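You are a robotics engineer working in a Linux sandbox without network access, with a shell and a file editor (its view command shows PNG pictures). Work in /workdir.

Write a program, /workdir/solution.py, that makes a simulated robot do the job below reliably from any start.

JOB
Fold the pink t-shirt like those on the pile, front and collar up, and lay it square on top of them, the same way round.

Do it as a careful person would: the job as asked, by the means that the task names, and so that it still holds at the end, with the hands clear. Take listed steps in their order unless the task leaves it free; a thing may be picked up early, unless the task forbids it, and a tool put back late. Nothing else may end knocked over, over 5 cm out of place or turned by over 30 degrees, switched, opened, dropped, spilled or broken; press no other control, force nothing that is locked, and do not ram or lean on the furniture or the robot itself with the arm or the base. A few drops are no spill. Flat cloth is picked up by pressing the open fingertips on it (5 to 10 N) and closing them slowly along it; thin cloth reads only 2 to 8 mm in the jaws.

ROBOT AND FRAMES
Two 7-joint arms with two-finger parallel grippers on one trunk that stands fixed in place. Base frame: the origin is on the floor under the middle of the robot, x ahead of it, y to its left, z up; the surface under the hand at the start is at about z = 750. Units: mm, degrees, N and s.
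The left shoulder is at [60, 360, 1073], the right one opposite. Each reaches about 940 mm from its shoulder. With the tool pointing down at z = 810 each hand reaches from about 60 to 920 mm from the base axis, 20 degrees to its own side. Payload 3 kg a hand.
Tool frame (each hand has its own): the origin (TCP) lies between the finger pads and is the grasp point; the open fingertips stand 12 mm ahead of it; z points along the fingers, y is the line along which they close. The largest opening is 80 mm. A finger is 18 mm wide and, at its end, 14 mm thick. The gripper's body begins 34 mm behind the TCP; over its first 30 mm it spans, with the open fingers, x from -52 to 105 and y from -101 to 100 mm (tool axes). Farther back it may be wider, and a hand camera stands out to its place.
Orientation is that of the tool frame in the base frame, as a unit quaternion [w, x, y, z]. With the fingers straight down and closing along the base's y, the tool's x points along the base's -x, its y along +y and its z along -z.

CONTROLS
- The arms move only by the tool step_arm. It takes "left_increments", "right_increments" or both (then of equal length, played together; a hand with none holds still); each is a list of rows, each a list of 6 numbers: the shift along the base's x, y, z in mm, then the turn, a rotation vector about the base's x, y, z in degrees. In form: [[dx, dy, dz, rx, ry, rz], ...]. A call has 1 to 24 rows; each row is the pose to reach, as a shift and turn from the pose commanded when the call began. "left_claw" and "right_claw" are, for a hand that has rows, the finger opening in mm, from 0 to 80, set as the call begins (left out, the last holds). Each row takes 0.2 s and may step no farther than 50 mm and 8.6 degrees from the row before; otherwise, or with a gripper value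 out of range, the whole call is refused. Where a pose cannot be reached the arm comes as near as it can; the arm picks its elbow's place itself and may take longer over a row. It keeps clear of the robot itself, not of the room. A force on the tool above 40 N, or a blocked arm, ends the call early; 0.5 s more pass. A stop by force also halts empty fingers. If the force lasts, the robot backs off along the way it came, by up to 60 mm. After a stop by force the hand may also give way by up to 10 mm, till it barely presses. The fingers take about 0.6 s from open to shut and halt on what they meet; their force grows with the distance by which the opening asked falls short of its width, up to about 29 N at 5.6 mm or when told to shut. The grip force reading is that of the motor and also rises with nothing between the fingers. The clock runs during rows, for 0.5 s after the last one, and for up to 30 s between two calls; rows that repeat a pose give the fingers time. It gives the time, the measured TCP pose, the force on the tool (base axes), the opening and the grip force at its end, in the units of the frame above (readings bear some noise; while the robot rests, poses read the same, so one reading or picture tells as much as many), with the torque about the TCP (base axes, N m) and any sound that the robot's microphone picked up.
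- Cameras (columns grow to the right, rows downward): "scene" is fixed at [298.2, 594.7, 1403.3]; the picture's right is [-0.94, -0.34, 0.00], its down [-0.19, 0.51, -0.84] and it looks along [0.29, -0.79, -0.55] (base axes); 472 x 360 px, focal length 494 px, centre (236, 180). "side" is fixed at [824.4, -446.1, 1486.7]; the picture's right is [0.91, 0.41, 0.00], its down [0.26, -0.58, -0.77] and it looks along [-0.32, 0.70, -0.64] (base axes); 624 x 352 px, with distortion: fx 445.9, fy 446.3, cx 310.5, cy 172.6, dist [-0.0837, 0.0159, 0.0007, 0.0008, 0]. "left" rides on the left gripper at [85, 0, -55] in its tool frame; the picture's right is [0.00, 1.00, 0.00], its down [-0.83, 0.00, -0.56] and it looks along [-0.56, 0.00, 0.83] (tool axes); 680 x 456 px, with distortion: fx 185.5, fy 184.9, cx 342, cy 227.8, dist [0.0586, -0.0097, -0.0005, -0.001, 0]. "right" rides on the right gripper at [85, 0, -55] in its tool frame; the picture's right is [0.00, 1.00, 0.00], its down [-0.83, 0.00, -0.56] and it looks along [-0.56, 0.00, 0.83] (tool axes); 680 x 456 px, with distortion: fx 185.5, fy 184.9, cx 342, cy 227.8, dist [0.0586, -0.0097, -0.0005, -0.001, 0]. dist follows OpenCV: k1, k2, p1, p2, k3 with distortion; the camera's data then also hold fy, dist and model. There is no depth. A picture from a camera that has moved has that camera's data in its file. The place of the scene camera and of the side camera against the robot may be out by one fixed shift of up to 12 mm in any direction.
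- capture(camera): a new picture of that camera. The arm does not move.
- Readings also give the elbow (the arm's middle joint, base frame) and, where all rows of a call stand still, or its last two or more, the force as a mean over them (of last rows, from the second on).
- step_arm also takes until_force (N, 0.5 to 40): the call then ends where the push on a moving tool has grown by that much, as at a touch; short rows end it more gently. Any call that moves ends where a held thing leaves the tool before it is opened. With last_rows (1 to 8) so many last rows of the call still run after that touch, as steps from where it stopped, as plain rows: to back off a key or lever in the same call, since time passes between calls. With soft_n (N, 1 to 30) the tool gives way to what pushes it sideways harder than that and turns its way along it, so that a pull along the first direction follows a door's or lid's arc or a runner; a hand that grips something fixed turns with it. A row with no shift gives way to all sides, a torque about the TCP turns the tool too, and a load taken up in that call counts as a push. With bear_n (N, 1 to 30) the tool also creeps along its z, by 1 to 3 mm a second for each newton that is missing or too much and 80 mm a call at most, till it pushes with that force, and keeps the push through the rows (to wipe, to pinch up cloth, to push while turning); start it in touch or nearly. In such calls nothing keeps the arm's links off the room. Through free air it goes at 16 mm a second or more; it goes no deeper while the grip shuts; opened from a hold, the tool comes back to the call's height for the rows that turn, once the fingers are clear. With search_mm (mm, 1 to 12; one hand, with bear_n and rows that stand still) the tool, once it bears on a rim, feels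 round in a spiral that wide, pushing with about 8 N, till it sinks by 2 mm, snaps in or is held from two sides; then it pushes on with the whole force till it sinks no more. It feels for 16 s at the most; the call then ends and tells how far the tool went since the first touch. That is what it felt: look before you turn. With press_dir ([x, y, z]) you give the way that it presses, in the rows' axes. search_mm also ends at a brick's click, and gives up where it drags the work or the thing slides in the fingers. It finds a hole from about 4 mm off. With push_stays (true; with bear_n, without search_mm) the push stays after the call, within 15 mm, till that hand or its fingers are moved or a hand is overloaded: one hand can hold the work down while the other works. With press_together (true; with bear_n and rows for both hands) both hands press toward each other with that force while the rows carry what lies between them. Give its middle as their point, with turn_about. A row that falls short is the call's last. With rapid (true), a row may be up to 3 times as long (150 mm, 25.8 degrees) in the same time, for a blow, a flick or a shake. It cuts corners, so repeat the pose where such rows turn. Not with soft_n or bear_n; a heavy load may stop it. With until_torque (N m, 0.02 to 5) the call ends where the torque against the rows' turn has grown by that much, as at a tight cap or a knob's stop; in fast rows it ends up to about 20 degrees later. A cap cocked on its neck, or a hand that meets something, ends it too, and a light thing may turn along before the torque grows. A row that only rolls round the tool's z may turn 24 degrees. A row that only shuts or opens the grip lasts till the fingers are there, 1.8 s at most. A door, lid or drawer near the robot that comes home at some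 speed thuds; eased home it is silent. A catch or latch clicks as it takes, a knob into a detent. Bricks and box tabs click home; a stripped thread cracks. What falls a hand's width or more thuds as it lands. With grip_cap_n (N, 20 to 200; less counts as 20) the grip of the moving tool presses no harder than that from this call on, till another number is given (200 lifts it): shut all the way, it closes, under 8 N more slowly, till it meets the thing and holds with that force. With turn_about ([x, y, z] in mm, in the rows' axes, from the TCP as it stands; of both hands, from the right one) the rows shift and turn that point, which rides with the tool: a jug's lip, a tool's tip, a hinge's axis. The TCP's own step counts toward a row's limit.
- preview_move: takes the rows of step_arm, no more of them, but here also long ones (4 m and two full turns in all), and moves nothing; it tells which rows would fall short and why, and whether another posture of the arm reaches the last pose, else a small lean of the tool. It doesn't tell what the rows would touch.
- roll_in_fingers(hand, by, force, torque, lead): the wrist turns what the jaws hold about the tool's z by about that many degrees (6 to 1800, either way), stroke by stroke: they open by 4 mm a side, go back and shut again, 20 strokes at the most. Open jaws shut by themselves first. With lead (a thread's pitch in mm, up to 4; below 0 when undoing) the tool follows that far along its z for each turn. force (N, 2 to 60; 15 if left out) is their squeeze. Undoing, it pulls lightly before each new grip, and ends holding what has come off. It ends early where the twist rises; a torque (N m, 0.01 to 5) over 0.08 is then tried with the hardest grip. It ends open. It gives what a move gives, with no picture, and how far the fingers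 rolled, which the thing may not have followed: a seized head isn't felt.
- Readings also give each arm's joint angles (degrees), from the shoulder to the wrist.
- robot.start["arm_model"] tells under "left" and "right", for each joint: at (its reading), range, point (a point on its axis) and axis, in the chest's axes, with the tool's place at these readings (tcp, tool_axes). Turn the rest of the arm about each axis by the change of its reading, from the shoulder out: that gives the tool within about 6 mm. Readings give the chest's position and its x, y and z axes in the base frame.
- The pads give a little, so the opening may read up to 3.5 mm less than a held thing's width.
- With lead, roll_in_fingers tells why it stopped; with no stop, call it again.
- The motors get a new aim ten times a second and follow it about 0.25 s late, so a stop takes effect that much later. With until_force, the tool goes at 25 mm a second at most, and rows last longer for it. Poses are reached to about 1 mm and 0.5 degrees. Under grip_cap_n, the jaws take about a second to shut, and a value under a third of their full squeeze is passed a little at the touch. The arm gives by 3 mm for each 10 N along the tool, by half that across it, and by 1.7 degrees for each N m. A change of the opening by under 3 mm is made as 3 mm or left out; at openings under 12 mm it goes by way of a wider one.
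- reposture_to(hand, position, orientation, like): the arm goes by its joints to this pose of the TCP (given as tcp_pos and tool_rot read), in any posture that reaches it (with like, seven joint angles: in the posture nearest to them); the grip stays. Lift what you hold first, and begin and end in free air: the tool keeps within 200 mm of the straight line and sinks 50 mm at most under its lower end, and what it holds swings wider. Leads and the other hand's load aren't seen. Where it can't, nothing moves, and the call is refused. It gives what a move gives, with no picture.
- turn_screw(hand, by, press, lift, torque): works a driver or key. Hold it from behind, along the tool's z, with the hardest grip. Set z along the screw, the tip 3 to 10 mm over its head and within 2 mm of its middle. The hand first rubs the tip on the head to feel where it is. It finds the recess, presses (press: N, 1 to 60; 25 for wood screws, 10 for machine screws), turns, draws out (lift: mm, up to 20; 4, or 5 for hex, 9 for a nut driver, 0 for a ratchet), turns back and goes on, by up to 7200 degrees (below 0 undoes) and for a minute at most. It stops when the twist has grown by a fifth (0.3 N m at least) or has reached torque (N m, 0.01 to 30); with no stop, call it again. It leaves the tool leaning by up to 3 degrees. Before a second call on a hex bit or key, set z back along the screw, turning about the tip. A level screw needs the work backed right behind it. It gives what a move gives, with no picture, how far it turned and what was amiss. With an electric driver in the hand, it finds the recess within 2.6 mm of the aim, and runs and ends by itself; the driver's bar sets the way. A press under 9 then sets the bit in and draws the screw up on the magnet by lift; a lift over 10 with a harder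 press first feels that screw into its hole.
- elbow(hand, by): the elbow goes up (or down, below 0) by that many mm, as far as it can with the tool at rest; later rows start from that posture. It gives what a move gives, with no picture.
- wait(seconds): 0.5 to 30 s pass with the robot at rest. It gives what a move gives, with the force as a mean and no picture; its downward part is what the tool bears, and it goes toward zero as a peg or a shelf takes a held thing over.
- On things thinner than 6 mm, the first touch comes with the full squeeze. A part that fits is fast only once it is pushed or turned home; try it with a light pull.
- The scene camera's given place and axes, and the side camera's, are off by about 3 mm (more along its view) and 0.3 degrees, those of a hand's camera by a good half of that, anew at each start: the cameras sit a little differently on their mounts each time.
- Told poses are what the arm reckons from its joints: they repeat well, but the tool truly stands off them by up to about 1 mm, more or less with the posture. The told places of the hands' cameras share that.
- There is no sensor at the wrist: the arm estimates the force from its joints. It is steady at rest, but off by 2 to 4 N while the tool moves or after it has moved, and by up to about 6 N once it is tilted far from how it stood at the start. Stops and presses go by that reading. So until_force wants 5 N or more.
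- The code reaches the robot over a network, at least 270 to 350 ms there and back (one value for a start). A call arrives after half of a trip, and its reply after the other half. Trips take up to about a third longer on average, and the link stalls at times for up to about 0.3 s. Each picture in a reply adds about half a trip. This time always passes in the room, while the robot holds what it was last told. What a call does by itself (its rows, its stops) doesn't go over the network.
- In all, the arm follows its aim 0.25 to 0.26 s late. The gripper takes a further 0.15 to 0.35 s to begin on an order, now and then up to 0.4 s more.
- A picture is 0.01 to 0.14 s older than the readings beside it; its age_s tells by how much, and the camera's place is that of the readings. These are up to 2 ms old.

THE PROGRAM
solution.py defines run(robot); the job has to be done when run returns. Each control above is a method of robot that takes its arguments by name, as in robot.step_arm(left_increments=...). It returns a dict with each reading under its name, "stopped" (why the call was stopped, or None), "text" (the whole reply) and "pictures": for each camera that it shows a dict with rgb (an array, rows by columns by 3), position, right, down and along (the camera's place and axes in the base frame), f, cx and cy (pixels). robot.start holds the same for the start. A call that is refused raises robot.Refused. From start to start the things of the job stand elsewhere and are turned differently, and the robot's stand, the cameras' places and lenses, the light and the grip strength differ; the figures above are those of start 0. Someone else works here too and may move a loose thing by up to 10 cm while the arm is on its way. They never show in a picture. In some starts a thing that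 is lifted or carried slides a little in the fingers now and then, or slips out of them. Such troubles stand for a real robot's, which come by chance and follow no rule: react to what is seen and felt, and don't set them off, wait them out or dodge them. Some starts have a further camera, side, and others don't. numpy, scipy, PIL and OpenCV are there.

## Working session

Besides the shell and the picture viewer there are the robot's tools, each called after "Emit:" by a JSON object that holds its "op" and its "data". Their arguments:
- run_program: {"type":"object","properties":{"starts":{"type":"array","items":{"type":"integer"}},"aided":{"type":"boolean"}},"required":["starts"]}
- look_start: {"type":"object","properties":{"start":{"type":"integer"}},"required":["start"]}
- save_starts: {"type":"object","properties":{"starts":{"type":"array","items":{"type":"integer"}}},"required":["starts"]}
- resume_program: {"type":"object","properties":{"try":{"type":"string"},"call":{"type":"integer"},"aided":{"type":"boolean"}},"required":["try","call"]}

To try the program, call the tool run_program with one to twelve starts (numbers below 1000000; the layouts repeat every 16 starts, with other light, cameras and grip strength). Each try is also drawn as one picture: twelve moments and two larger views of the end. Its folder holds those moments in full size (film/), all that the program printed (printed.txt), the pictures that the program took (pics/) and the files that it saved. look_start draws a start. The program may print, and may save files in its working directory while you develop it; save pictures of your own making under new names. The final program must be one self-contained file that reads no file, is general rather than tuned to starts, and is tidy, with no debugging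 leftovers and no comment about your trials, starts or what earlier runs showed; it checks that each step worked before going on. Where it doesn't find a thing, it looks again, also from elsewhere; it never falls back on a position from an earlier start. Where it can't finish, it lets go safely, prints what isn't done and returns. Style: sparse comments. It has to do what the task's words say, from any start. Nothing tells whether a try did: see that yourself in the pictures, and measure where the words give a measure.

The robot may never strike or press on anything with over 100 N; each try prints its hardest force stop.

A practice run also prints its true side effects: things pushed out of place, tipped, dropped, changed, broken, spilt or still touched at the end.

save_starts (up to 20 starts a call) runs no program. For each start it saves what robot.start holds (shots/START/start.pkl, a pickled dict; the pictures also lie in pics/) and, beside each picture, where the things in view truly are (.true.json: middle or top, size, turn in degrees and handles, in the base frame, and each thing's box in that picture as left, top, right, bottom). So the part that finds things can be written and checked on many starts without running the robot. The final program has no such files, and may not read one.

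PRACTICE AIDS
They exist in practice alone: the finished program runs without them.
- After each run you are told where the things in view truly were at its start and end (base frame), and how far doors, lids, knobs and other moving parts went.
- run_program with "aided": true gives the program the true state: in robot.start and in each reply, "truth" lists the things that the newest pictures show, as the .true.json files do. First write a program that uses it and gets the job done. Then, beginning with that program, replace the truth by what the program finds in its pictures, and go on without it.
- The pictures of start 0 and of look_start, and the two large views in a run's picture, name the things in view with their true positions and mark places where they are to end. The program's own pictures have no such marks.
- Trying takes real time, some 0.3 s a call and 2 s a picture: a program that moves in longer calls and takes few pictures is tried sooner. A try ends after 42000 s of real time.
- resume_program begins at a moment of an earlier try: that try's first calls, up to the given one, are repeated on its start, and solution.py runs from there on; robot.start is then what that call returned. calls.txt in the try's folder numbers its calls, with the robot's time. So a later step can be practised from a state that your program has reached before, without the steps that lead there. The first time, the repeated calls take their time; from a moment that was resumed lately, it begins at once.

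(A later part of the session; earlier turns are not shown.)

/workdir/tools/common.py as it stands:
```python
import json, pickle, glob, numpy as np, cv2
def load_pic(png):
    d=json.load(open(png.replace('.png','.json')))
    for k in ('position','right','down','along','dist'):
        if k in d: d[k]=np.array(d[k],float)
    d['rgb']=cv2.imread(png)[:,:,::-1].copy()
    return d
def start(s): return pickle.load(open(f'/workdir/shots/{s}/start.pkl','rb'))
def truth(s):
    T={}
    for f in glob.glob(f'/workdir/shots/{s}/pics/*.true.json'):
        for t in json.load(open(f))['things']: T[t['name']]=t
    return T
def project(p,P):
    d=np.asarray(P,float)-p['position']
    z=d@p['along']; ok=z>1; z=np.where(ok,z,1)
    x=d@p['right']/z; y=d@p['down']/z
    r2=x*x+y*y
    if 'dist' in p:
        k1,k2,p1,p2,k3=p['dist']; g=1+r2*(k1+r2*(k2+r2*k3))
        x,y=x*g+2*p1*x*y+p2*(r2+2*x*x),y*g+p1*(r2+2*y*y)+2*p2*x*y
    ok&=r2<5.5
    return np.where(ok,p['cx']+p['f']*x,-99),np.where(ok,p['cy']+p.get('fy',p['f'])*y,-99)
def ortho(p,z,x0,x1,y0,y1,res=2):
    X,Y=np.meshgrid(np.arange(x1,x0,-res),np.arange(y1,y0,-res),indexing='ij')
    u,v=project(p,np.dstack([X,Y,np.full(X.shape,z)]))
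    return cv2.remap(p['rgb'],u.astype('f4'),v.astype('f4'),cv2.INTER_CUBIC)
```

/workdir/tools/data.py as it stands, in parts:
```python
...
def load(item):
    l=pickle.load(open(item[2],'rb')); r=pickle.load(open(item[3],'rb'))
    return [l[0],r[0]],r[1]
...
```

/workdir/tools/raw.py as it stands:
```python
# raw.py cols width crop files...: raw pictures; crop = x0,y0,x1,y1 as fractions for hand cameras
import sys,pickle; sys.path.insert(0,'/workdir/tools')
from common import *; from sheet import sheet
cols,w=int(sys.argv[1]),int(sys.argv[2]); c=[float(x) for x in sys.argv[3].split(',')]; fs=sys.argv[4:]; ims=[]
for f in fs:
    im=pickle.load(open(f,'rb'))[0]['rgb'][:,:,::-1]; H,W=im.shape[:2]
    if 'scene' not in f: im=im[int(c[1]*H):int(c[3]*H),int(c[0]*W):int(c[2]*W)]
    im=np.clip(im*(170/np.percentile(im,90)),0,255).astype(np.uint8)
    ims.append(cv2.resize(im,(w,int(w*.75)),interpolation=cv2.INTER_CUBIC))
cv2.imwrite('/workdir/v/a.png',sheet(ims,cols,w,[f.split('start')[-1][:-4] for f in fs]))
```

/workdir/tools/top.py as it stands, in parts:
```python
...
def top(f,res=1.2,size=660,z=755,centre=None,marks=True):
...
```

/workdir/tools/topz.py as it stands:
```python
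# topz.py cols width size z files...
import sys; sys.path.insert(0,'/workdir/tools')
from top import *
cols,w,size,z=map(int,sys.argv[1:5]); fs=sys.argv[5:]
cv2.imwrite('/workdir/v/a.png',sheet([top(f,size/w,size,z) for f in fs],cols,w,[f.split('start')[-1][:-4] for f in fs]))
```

View /workdir/v/b.png

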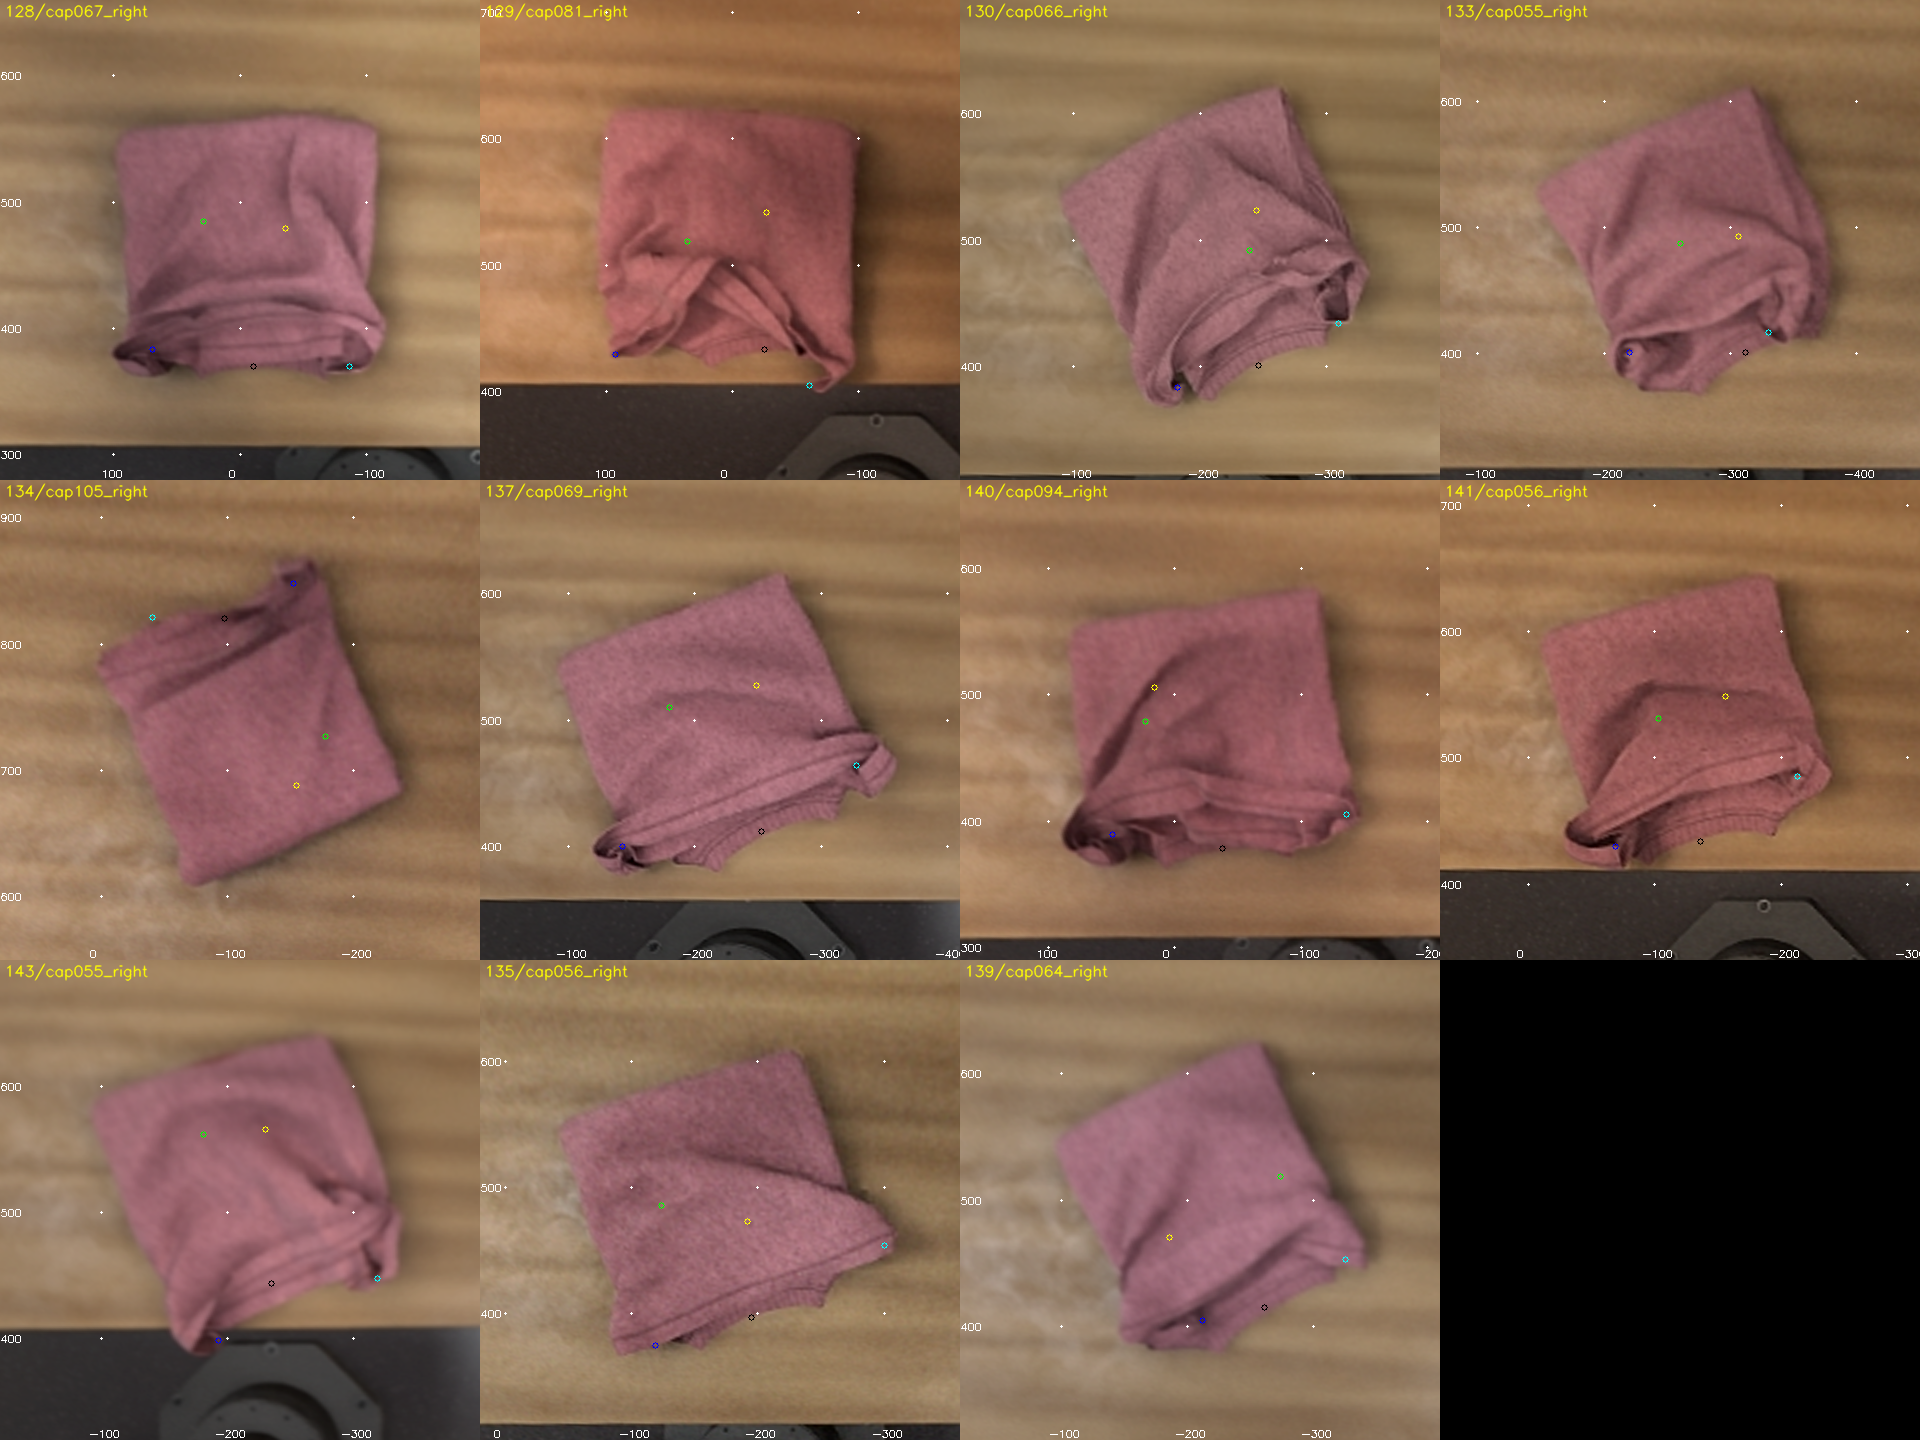

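View /workdir/runs/017_start143/film.png

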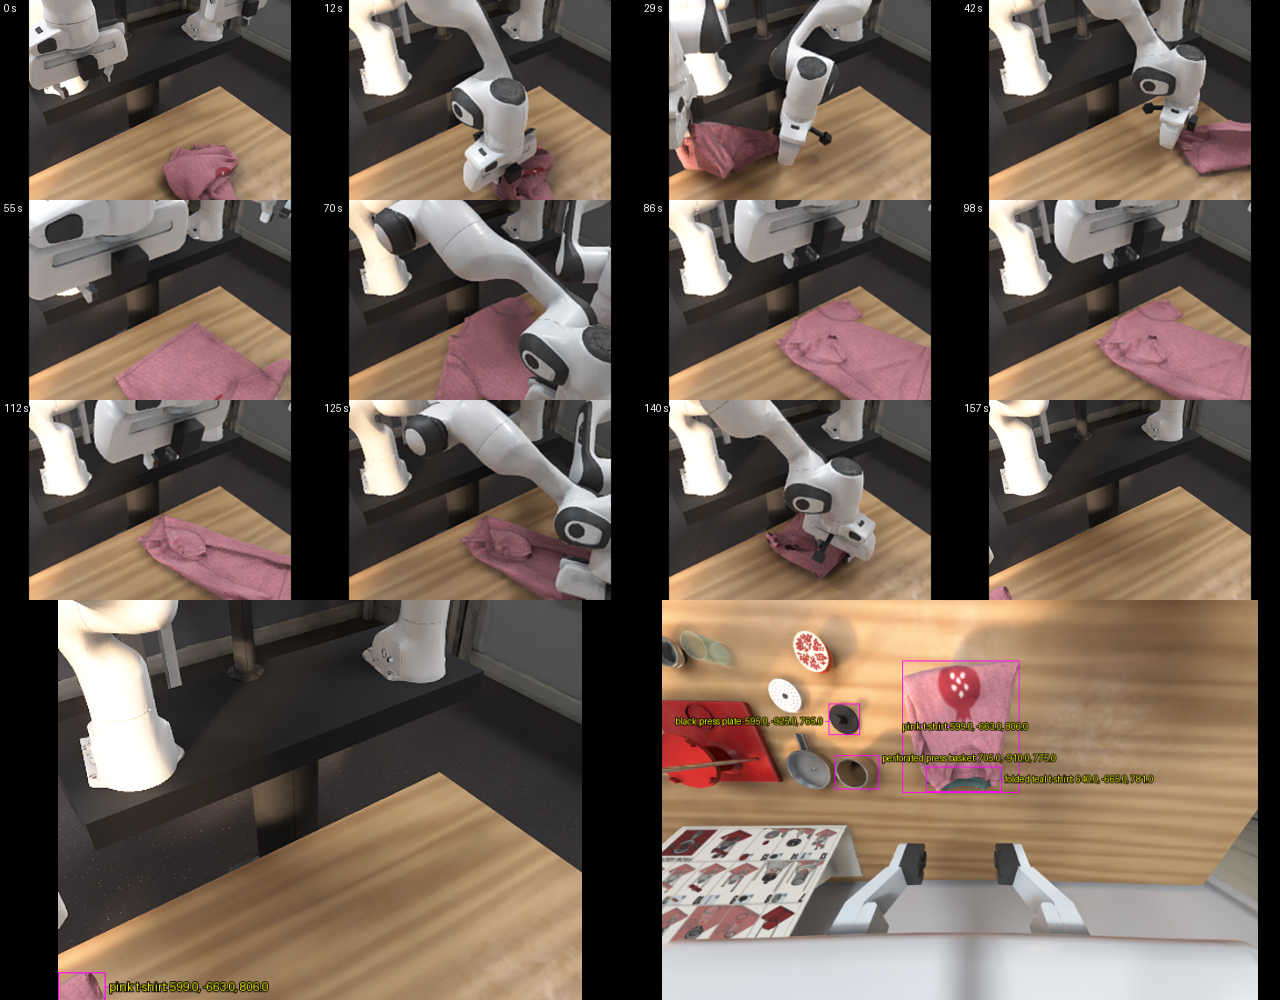

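```bash
cd /workdir && python - <<'E'
import sys,pickle; sys.path.insert(0,'tools')
from top import *
ims=[]
for f,c in (('runs/017_start133/cap057_right.pkl',(540,-714)),('runs/017_start137/cap071_right.pkl',(590,-664))):
  for z in (790,):
    p,t=pickle.load(open(f,'rb')); res=0.5; size=340
    im=top(f,res,size,z,np.array(c),False)
    x1,y1=c[0]+size/2,c[1]+size/2
    px=lambda q:(int((y1-q[1])/res),int((x1-q[0])/res))
    a=np.radians(1); R=np.array([[np.cos(a),-np.sin(a)],[np.sin(a),np.cos(a)]])
    P=[np.array(c)+R@np.array(q) for q in ((114.5,94.5),(114.5,-94.5),(-114.5,-94.5),(-114.5,94.5))]
    cv2.polylines(im,[np.array([px(q) for q in P])],True,(0,0,255),1); ims.append(im); print(p['position'])
p,t=pickle.load(open('runs/017_start133/peek061_right.pkl','rb'))
cv2.imwrite('v/a.png',np.hstack(ims))
E
F=$(ls runs/017_start*/peek*right.pkl); python tools/raw.py 4 480 140,0,540,400 $F; cp v/a.png v/b.png;  python - <<'E'
import sys,pickle; sys.path.insert(0,'/workdir/tools')
from top import *
ims=[]
for f,c in (('/workdir/runs/017_start133/cap057_right.pkl',(540,-714)),('/workdir/runs/017_start137/cap071_right.pkl',(590,-664))):
  for z in (790,):
    p,t=pickle.load(open(f,'rb')); res=0.5; size=340
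    im=top(f,res,size,z,np.array(c),False)
    x1,y1=c[0]+size/2,c[1]+size/2
    px=lambda q:(int((y1-q[1])/res),int((x1-q[0])/res))
    a=np.radians(1); R=np.array([[np.cos(a),-np.sin(a)],[np.sin(a),np.cos(a)]])
    P=[np.array(c)+R@np.array(q) for q in ((114.5,94.5),(114.5,-94.5),(-114.5,-94.5),(-114.5,94.5))]
    cv2.polylines(im,[np.array([px(q) for q in P])],True,(0,0,255),1); ims.append(im)
cv2.imwrite('/workdir/v/a.png',np.hstack(ims))
E
```

```text
[ 517.5 -714.9 1163.6]
[ 567.2 -668.3 1163.7]Traceback (most recent call last):
  File "/workdir/tools/raw.py", line 8, in <module>
    im=np.clip(im*(170/np.percentile(im,90)),0,255).astype(np.uint8)
                       ~~~~~~~~~~~~~^^^^^^^
    return _quantile_unchecked(
        a, q, axis, out, overwrite_input, method, keepdims, weights)
    return _ureduce(a,
                    func=_quantile_ureduce_func,
    ...<5 lines>...
                    overwrite_input=overwrite_input,
                    method=method)
    r = func(a, **kwargs)
    result = _quantile(arr,
                       quantiles=q,
    ...<2 lines>...
                       out=out,
                       weights=wgt)
    previous = arr[previous_indexes]
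               ~~~^^^^^^^^^^^^^^^^^^
IndexError: index 0 is out of bounds for axis 0 with size 0
```

View /workdir/v/a.png

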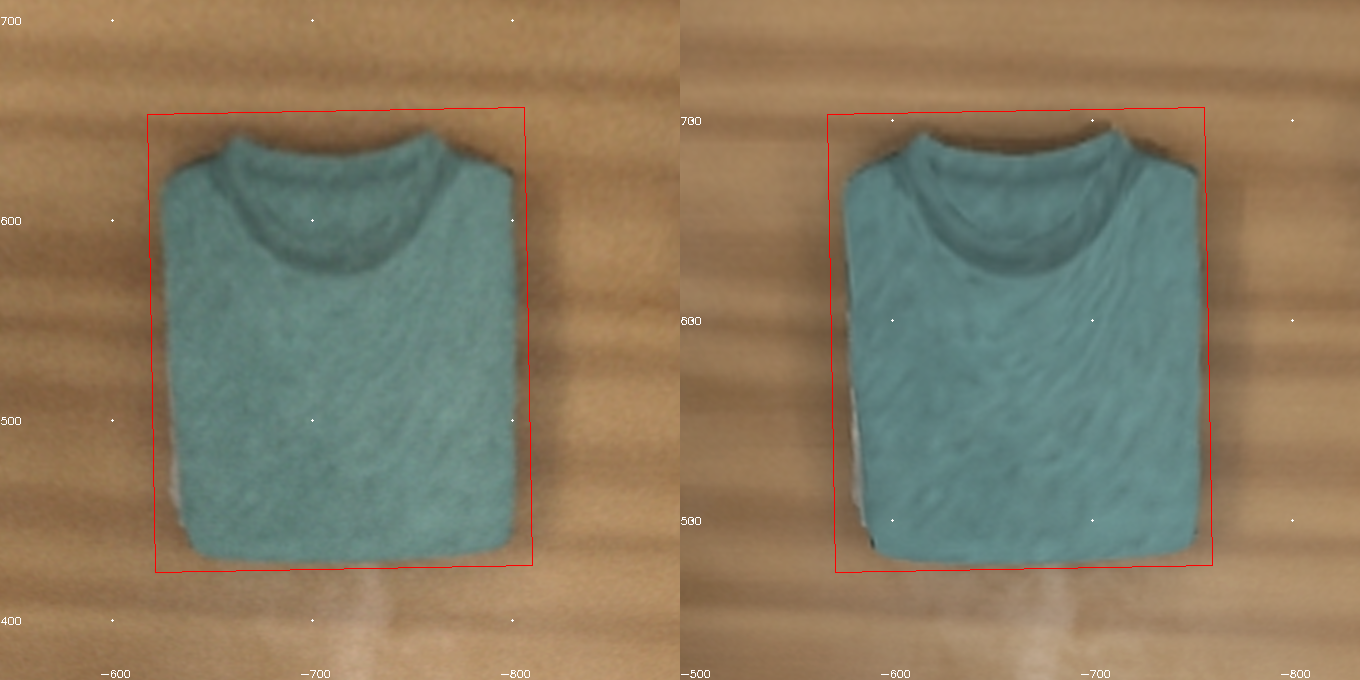

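View /workdir/v/b.png

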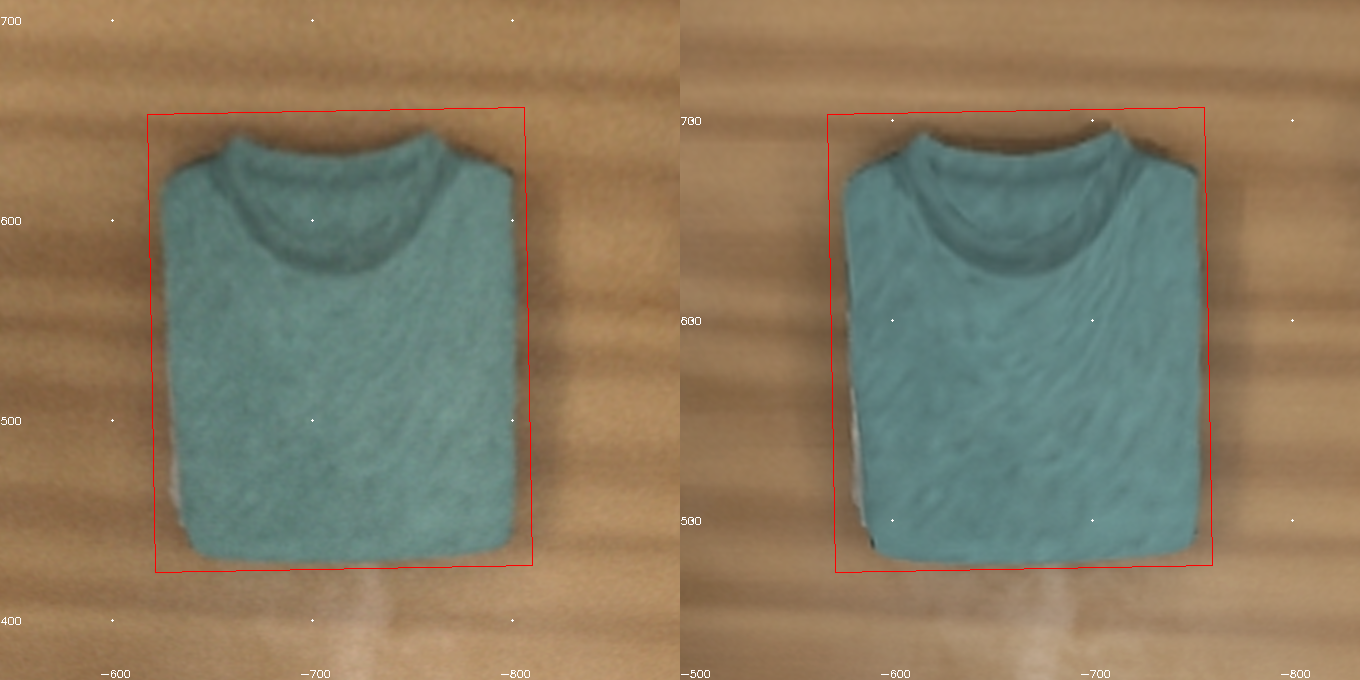

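```bash
cd /workdir && cat tools/raw.py tools/strip.py; F=$(ls runs/017_start*/peek*right.pkl); echo $F | wc -w; python tools/raw.py 4 480 140,540,0,400 $F; cp v/a.png v/b.png; F=""; for x in 128:060 129:075 130:059 133:048 134:097 137:062 140:087 141:049 143:047 135:050 139:058; do F="$F runs/017_start${x%:*}/cap${x#*:}_right.pkl"; done; python tools/topz.py 4 480 520 758 $F
```

```text
# raw.py cols width crop files...: raw pictures; crop = x0,y0,x1,y1 as fractions for hand cameras
import sys,pickle; sys.path.insert(0,'/workdir/tools')
from common import *; from sheet import sheet
cols,w=int(sys.argv[1]),int(sys.argv[2]); c=[float(x) for x in sys.argv[3].split(',')]; fs=sys.argv[4:]; ims=[]
for f in fs:
    im=pickle.load(open(f,'rb'))[0]['rgb'][:,:,::-1]; H,W=im.shape[:2]
    if 'scene' not in f: im=im[int(c[1]*H):int(c[3]*H),int(c[0]*W):int(c[2]*W)]
    im=np.clip(im*(170/np.percentile(im,90)),0,255).astype(np.uint8)
    ims.append(cv2.resize(im,(w,int(w*.75)),interpolation=cv2.INTER_CUBIC))
cv2.imwrite('/workdir/v/a.png',sheet(ims,cols,w,[f.split('start')[-1][:-4] for f in fs]))
# strip.py RUN starts: last strip picture, turned collar-up, with the later carry grip and packet end marked
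import sys,re,pickle; sys.path.insert(0,'/workdir/tools')
from common import *; from sheet import sheet
run=sys.argv[1]; ims=[]; names=[]
for s in sys.argv[2:]:
    L=open('/workdir/runs/%s_start%s/log.txt'%(run,s)).read().split('\n')
    for i,l in enumerate(L):
        m=re.match(r'  SLAB \[(\S+),(\S+)\] angle (\S+) LxW (\S+)',l)
        if not m or float(m[4])<330: continue
        c=np.array([float(m[1]),float(m[2])]); a=float(m[3])
        n=[int(re.match(r'#(\d+) cap right',x)[1]) for x in L[:i] if re.match(r'#(\d+) cap right',x)][-1]
        p,t=pickle.load(open('/workdir/runs/%s_start%s/cap%03d_right.pkl'%(run,s,n),'rb'))
        res=0.8; im=ortho(p,762,c[0]-260,c[0]+260,c[1]-260,c[1]+260,res)[:,:,::-1].copy()
        im=np.clip((im*(150/np.percentile(im,85))-110)*1.5+110,0,255).astype(np.uint8)
        px=lambda q:(int((c[1]+260-q[1])/res),int((c[0]+260-q[0])/res))
        g=[re.search(r'[lr] \[(-?\d+),(-?\d+),\d+\].* g(\S+)',x) for x in L[i:] if re.match(r'#\d+ pinch<stack',x)]
        if g: cv2.drawMarker(im,px((int(g[0][1]),int(g[0][2]))),(255,255,255),0,14,1)
        if t:
            for q,k in zip(t['own_corners'],[(255,0,0),(255,255,0),(0,255,0),(0,255,255)]): cv2.circle(im,px(q),3,k,1)
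        M=cv2.getRotationMatrix2D((325,325),-a,1); im=cv2.warpAffine(im,M,(650,650))[25:625,165:485]
        ims.append(im); names.append('%s #%d g%s'%(s,n,g[0][3] if g else ''))
cv2.imwrite('/workdir/v/a.png',sheet(ims,6,320,names))
12Traceback (most recent call last):
  File "/workdir/tools/raw.py", line 8, in <module>
    im=np.clip(im*(170/np.percentile(im,90)),0,255).astype(np.uint8)
                       ~~~~~~~~~~~~~^^^^^^^
    return _quantile_unchecked(
        a, q, axis, out, overwrite_input, method, keepdims, weights)
    return _ureduce(a,
                    func=_quantile_ureduce_func,
    ...<5 lines>...
                    overwrite_input=overwrite_input,
                    method=method)
    r = func(a, **kwargs)
    result = _quantile(arr,
                       quantiles=q,
    ...<2 lines>...
                       out=out,
                       weights=wgt)
    previous = arr[previous_indexes]
               ~~~^^^^^^^^^^^^^^^^^^
IndexError: index 0 is out of bounds for axis 0 with size 0
```

View /workdir/v/b.png

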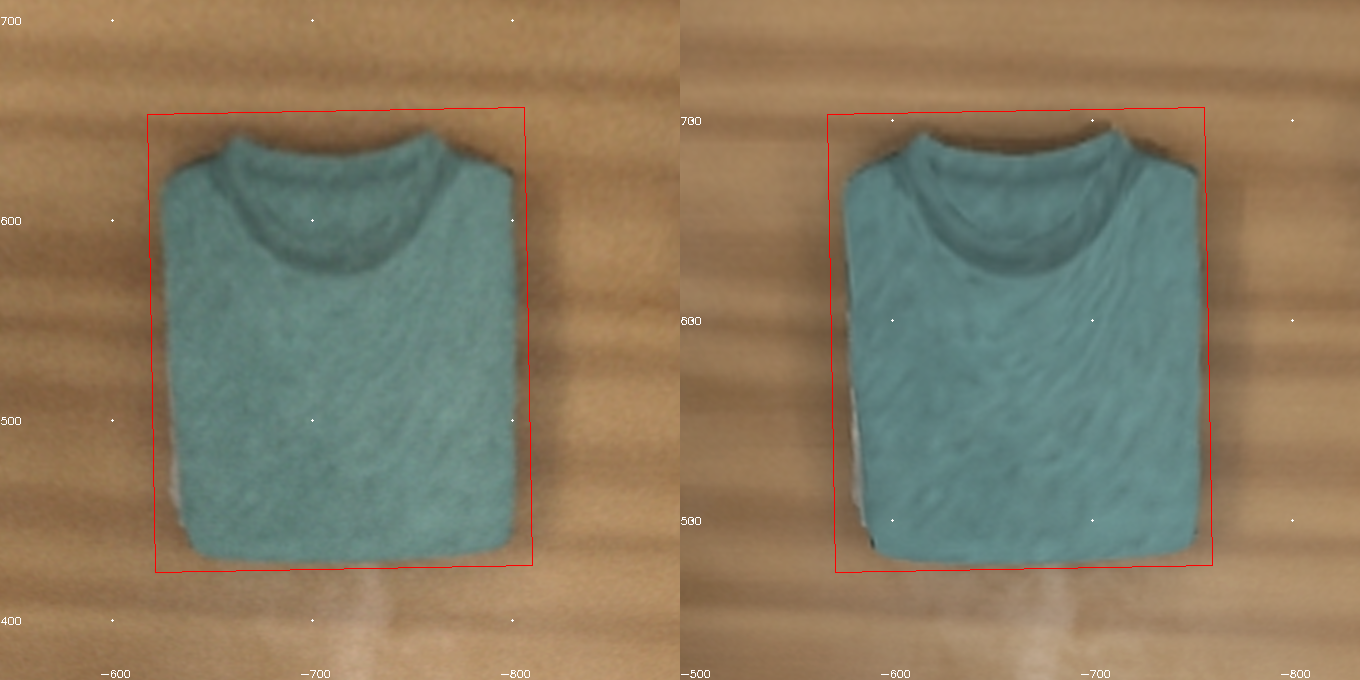

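View /workdir/v/a.png

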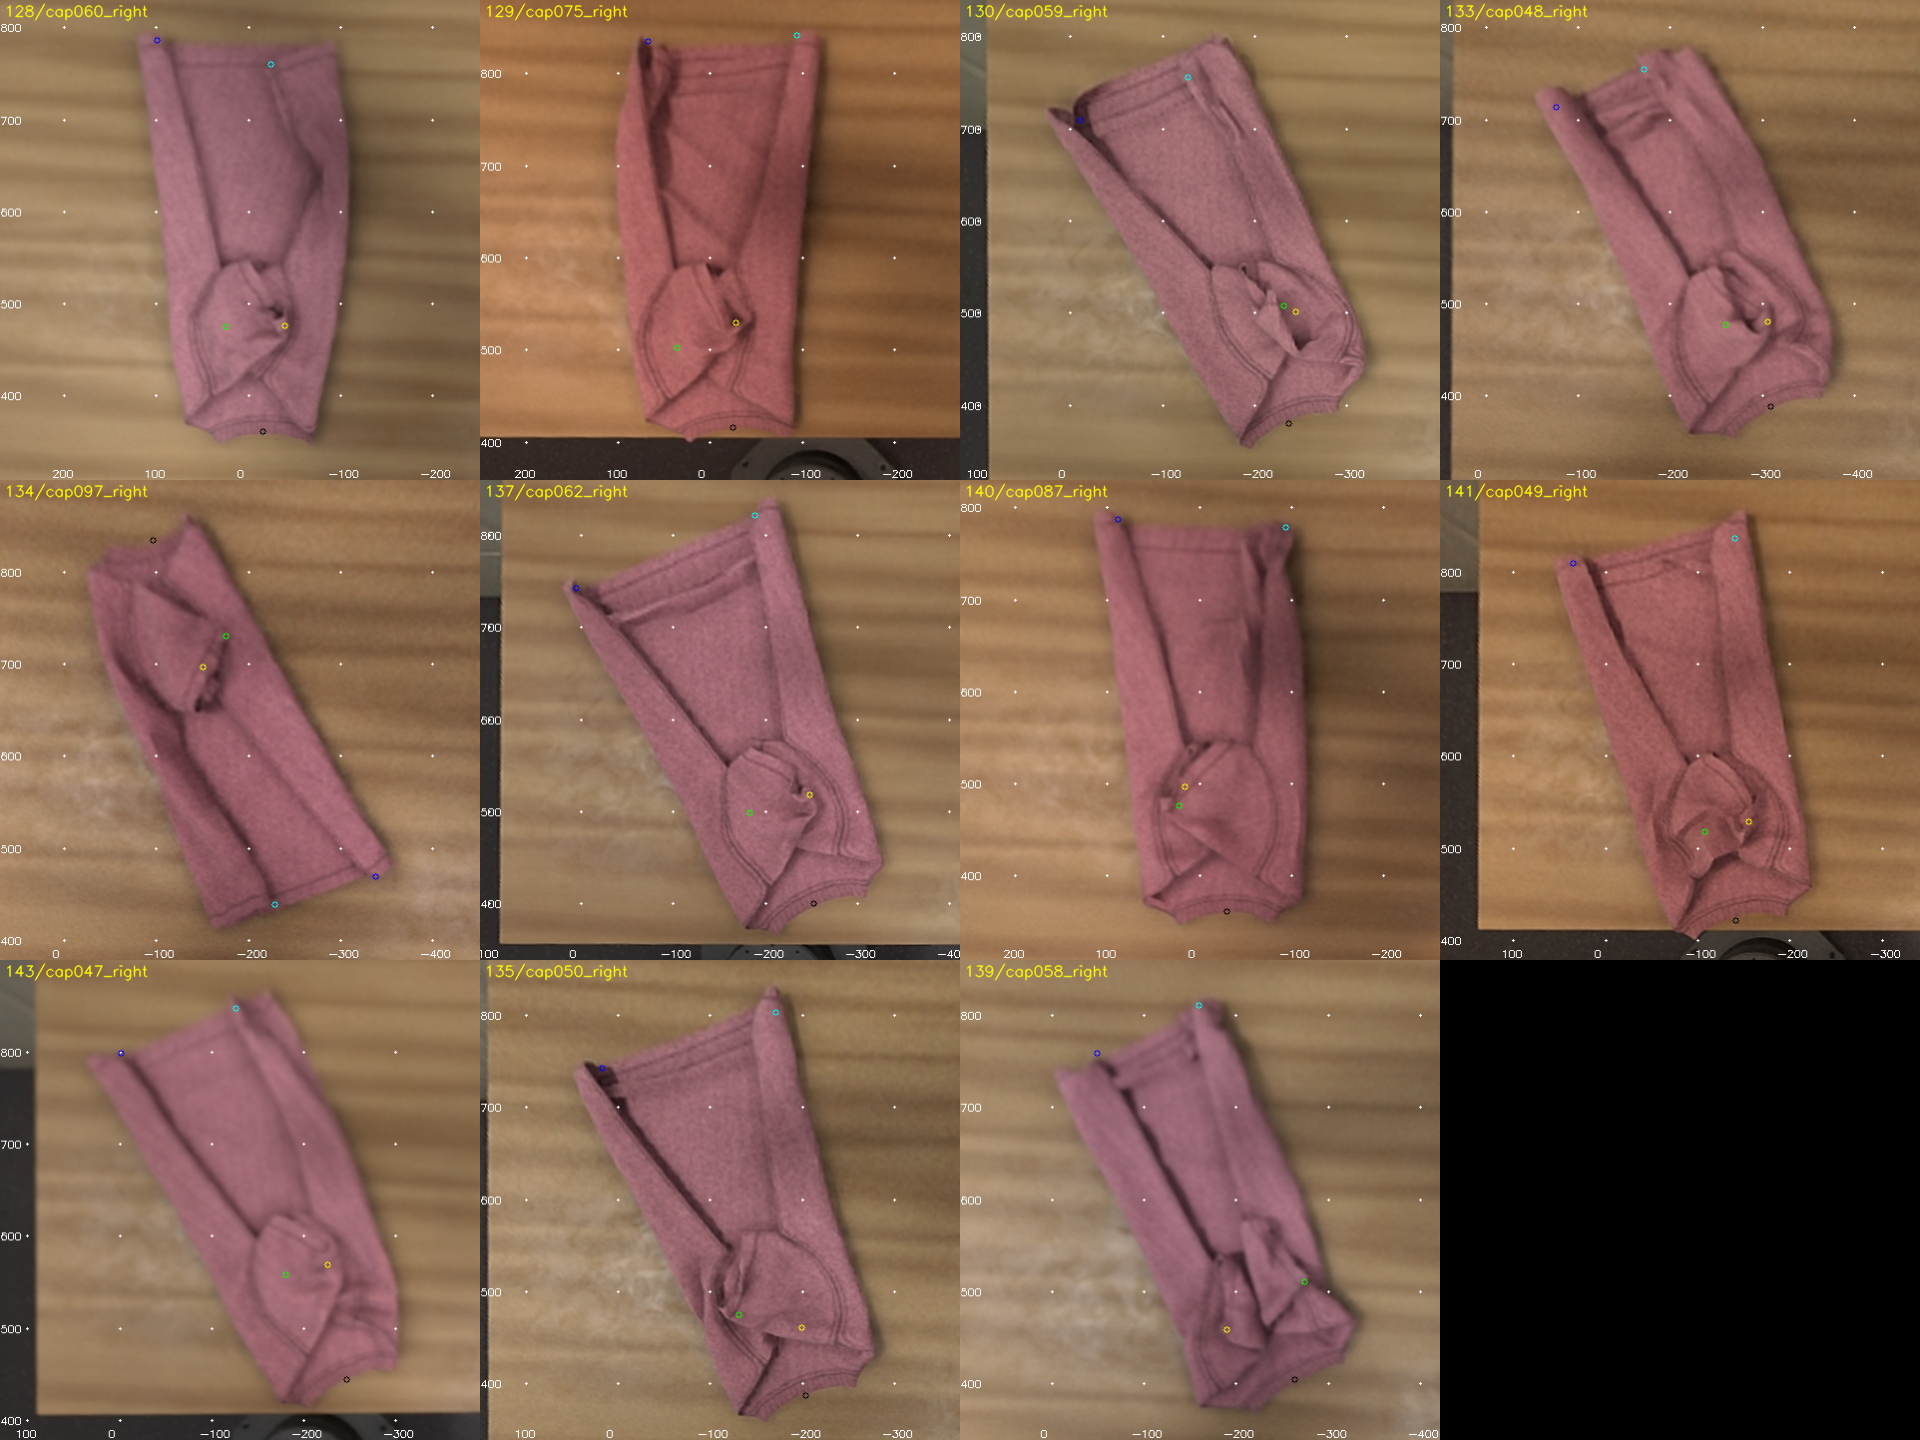

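```bash
cd /workdir && F=$(ls runs/017_start*/peek*right.pkl); python tools/raw.py 4 480 0.22,0.15,0.78,0.8 $F; for s in 128 133 137 143 141 139; do echo == $s; grep -E "stack" runs/017_start$s/log.txt | cut -c1-170 | head -12;  grep peek runs/017_start$s/log.txt | cut -c1-200; done
```

```text
== 128
#71 pinch<stack t=176.3 +3.0 1r 162s r [555,-6,772] f[-1,1,4] g5.4 j3=51 
#72 stack t=181.6 +5.3 22r 150s r [708,-411,1028] f[0,-1,-2] g5.4 j3=78 
#74 stack t=186.2 +4.6 12r 165s r [454,-419,822] f[0,0,0] g5.4 j3=75 
#75 stack t=188.3 +2.1 3r 110s r [454,-420,892] f[0,0,-2] g44.4 j3=93 
#73 peek right [[691,-335,803],[682,-474,805],[697,-376,950],[677,-444,950]] neck [673,-409,824] open 0.13 top 1036.0
== 133
#59 pinch<stack t=157.3 +3.8 1r 221s r [562,-239,772] f[0,0,3] g7.8 j3=17 
#60 stack t=162.8 +5.5 23r 351s r [711,-710,1014] f[0,-2,-1] g7.6 j3=8 
#62 stack t=166.7 +3.9 12r 163s r [470,-717,823] f[3,-1,2] g7.6 j3=5 
#63 stack t=168.7 +2.0 3r 79s r [470,-717,892] f[0,-1,-1] g43.5 j3=6 
#61 peek right [[654,-661,850],[682,-736,844],[711,-698,946],[697,-742,930]] neck [759,-711,842] open 0.11 top 1040.0
== 137
#74 pinch<stack t=196.0 +3.5 1r 196s r [562,-188,772] f[-1,-2,6] g11.8 j3=22 
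#75 stack t=202.1 +6.1 22r 222s r [757,-662,1008] f[0,-1,-1] g11.5 j3=14 
#77 stack t=205.8 +3.7 11r 124s r [522,-670,824] f[3,-1,1] g11.5 j3=12 
#78 stack t=207.8 +2.0 3r 67s r [521,-670,893] f[-2,0,0] g43.7 j3=14 
#76 peek right [[713,-589,826],[710,-735,820],[748,-636,979],[731,-701,972]] neck [788,-674,851] open 0.13 top 1027.0
== 143
#59 pinch<stack t=143.1 +3.2 1r 173s r [600,-192,771] f[-1,-2,4] g11.3 j3=37 
#60 stack t=148.8 +5.7 23r 367s r [814,-660,1023] f[0,-1,-1] g11.0 j3=37 
#62 stack t=152.6 +3.8 12r 285s r [566,-668,823] f[4,-1,4] g11.0 j3=38 
#63 stack t=154.4 +1.8 3r 110s r [566,-668,891] f[-1,-1,0] g44.1 j3=44 
#61 peek right [[773,-625,828],[782,-709,816],[811,-636,997],[803,-684,994]] neck [857,-660,863] open 0.12 top 1047.0
== 141
#61 pinch<stack t=152.8 +3.4 1r 185s r [602,-104,770] f[-1,-1,5] g7.8 j3=38 
#62 stack t=158.6 +5.8 23r 305s r [809,-609,1012] f[-1,0,1] g7.8 j3=37 
#64 stack t=162.6 +4.0 12r 237s r [570,-616,824] f[0,0,1] g7.8 j3=39 
#65 stack t=164.6 +2.0 3r 108s r [570,-617,893] f[0,-1,1] g44.0 j3=46 
#63 peek right [[783,-536,812],[772,-663,839],[804,-589,940],[798,-644,944]] neck [795,-600,826] open 0.11 top 1032.0
== 139
#68 pinch<stack t=171.4 +3.3 1r 94s r [579,-180,770] f[-1,0,-1] g3.9 j3=25 
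#69 stack t=176.4 +5.0 21r 157s r [662,-610,1026] f[-2,-1,0] g3.9 j3=22 
#71 stack t=180.2 +3.8 12r 132s r [408,-618,823] f[-1,1,2] g3.9 j3=15 
#72 stack t=182.3 +2.1 3r 48s r [408,-619,892] f[0,-1,-1] g44.1 j3=18 
#70 peek right [[599,-566,807],[601,-632,823],[666,-649,775],[659,-557,847]] neck [617,-630,808] open 0.12 top 1037.0
```

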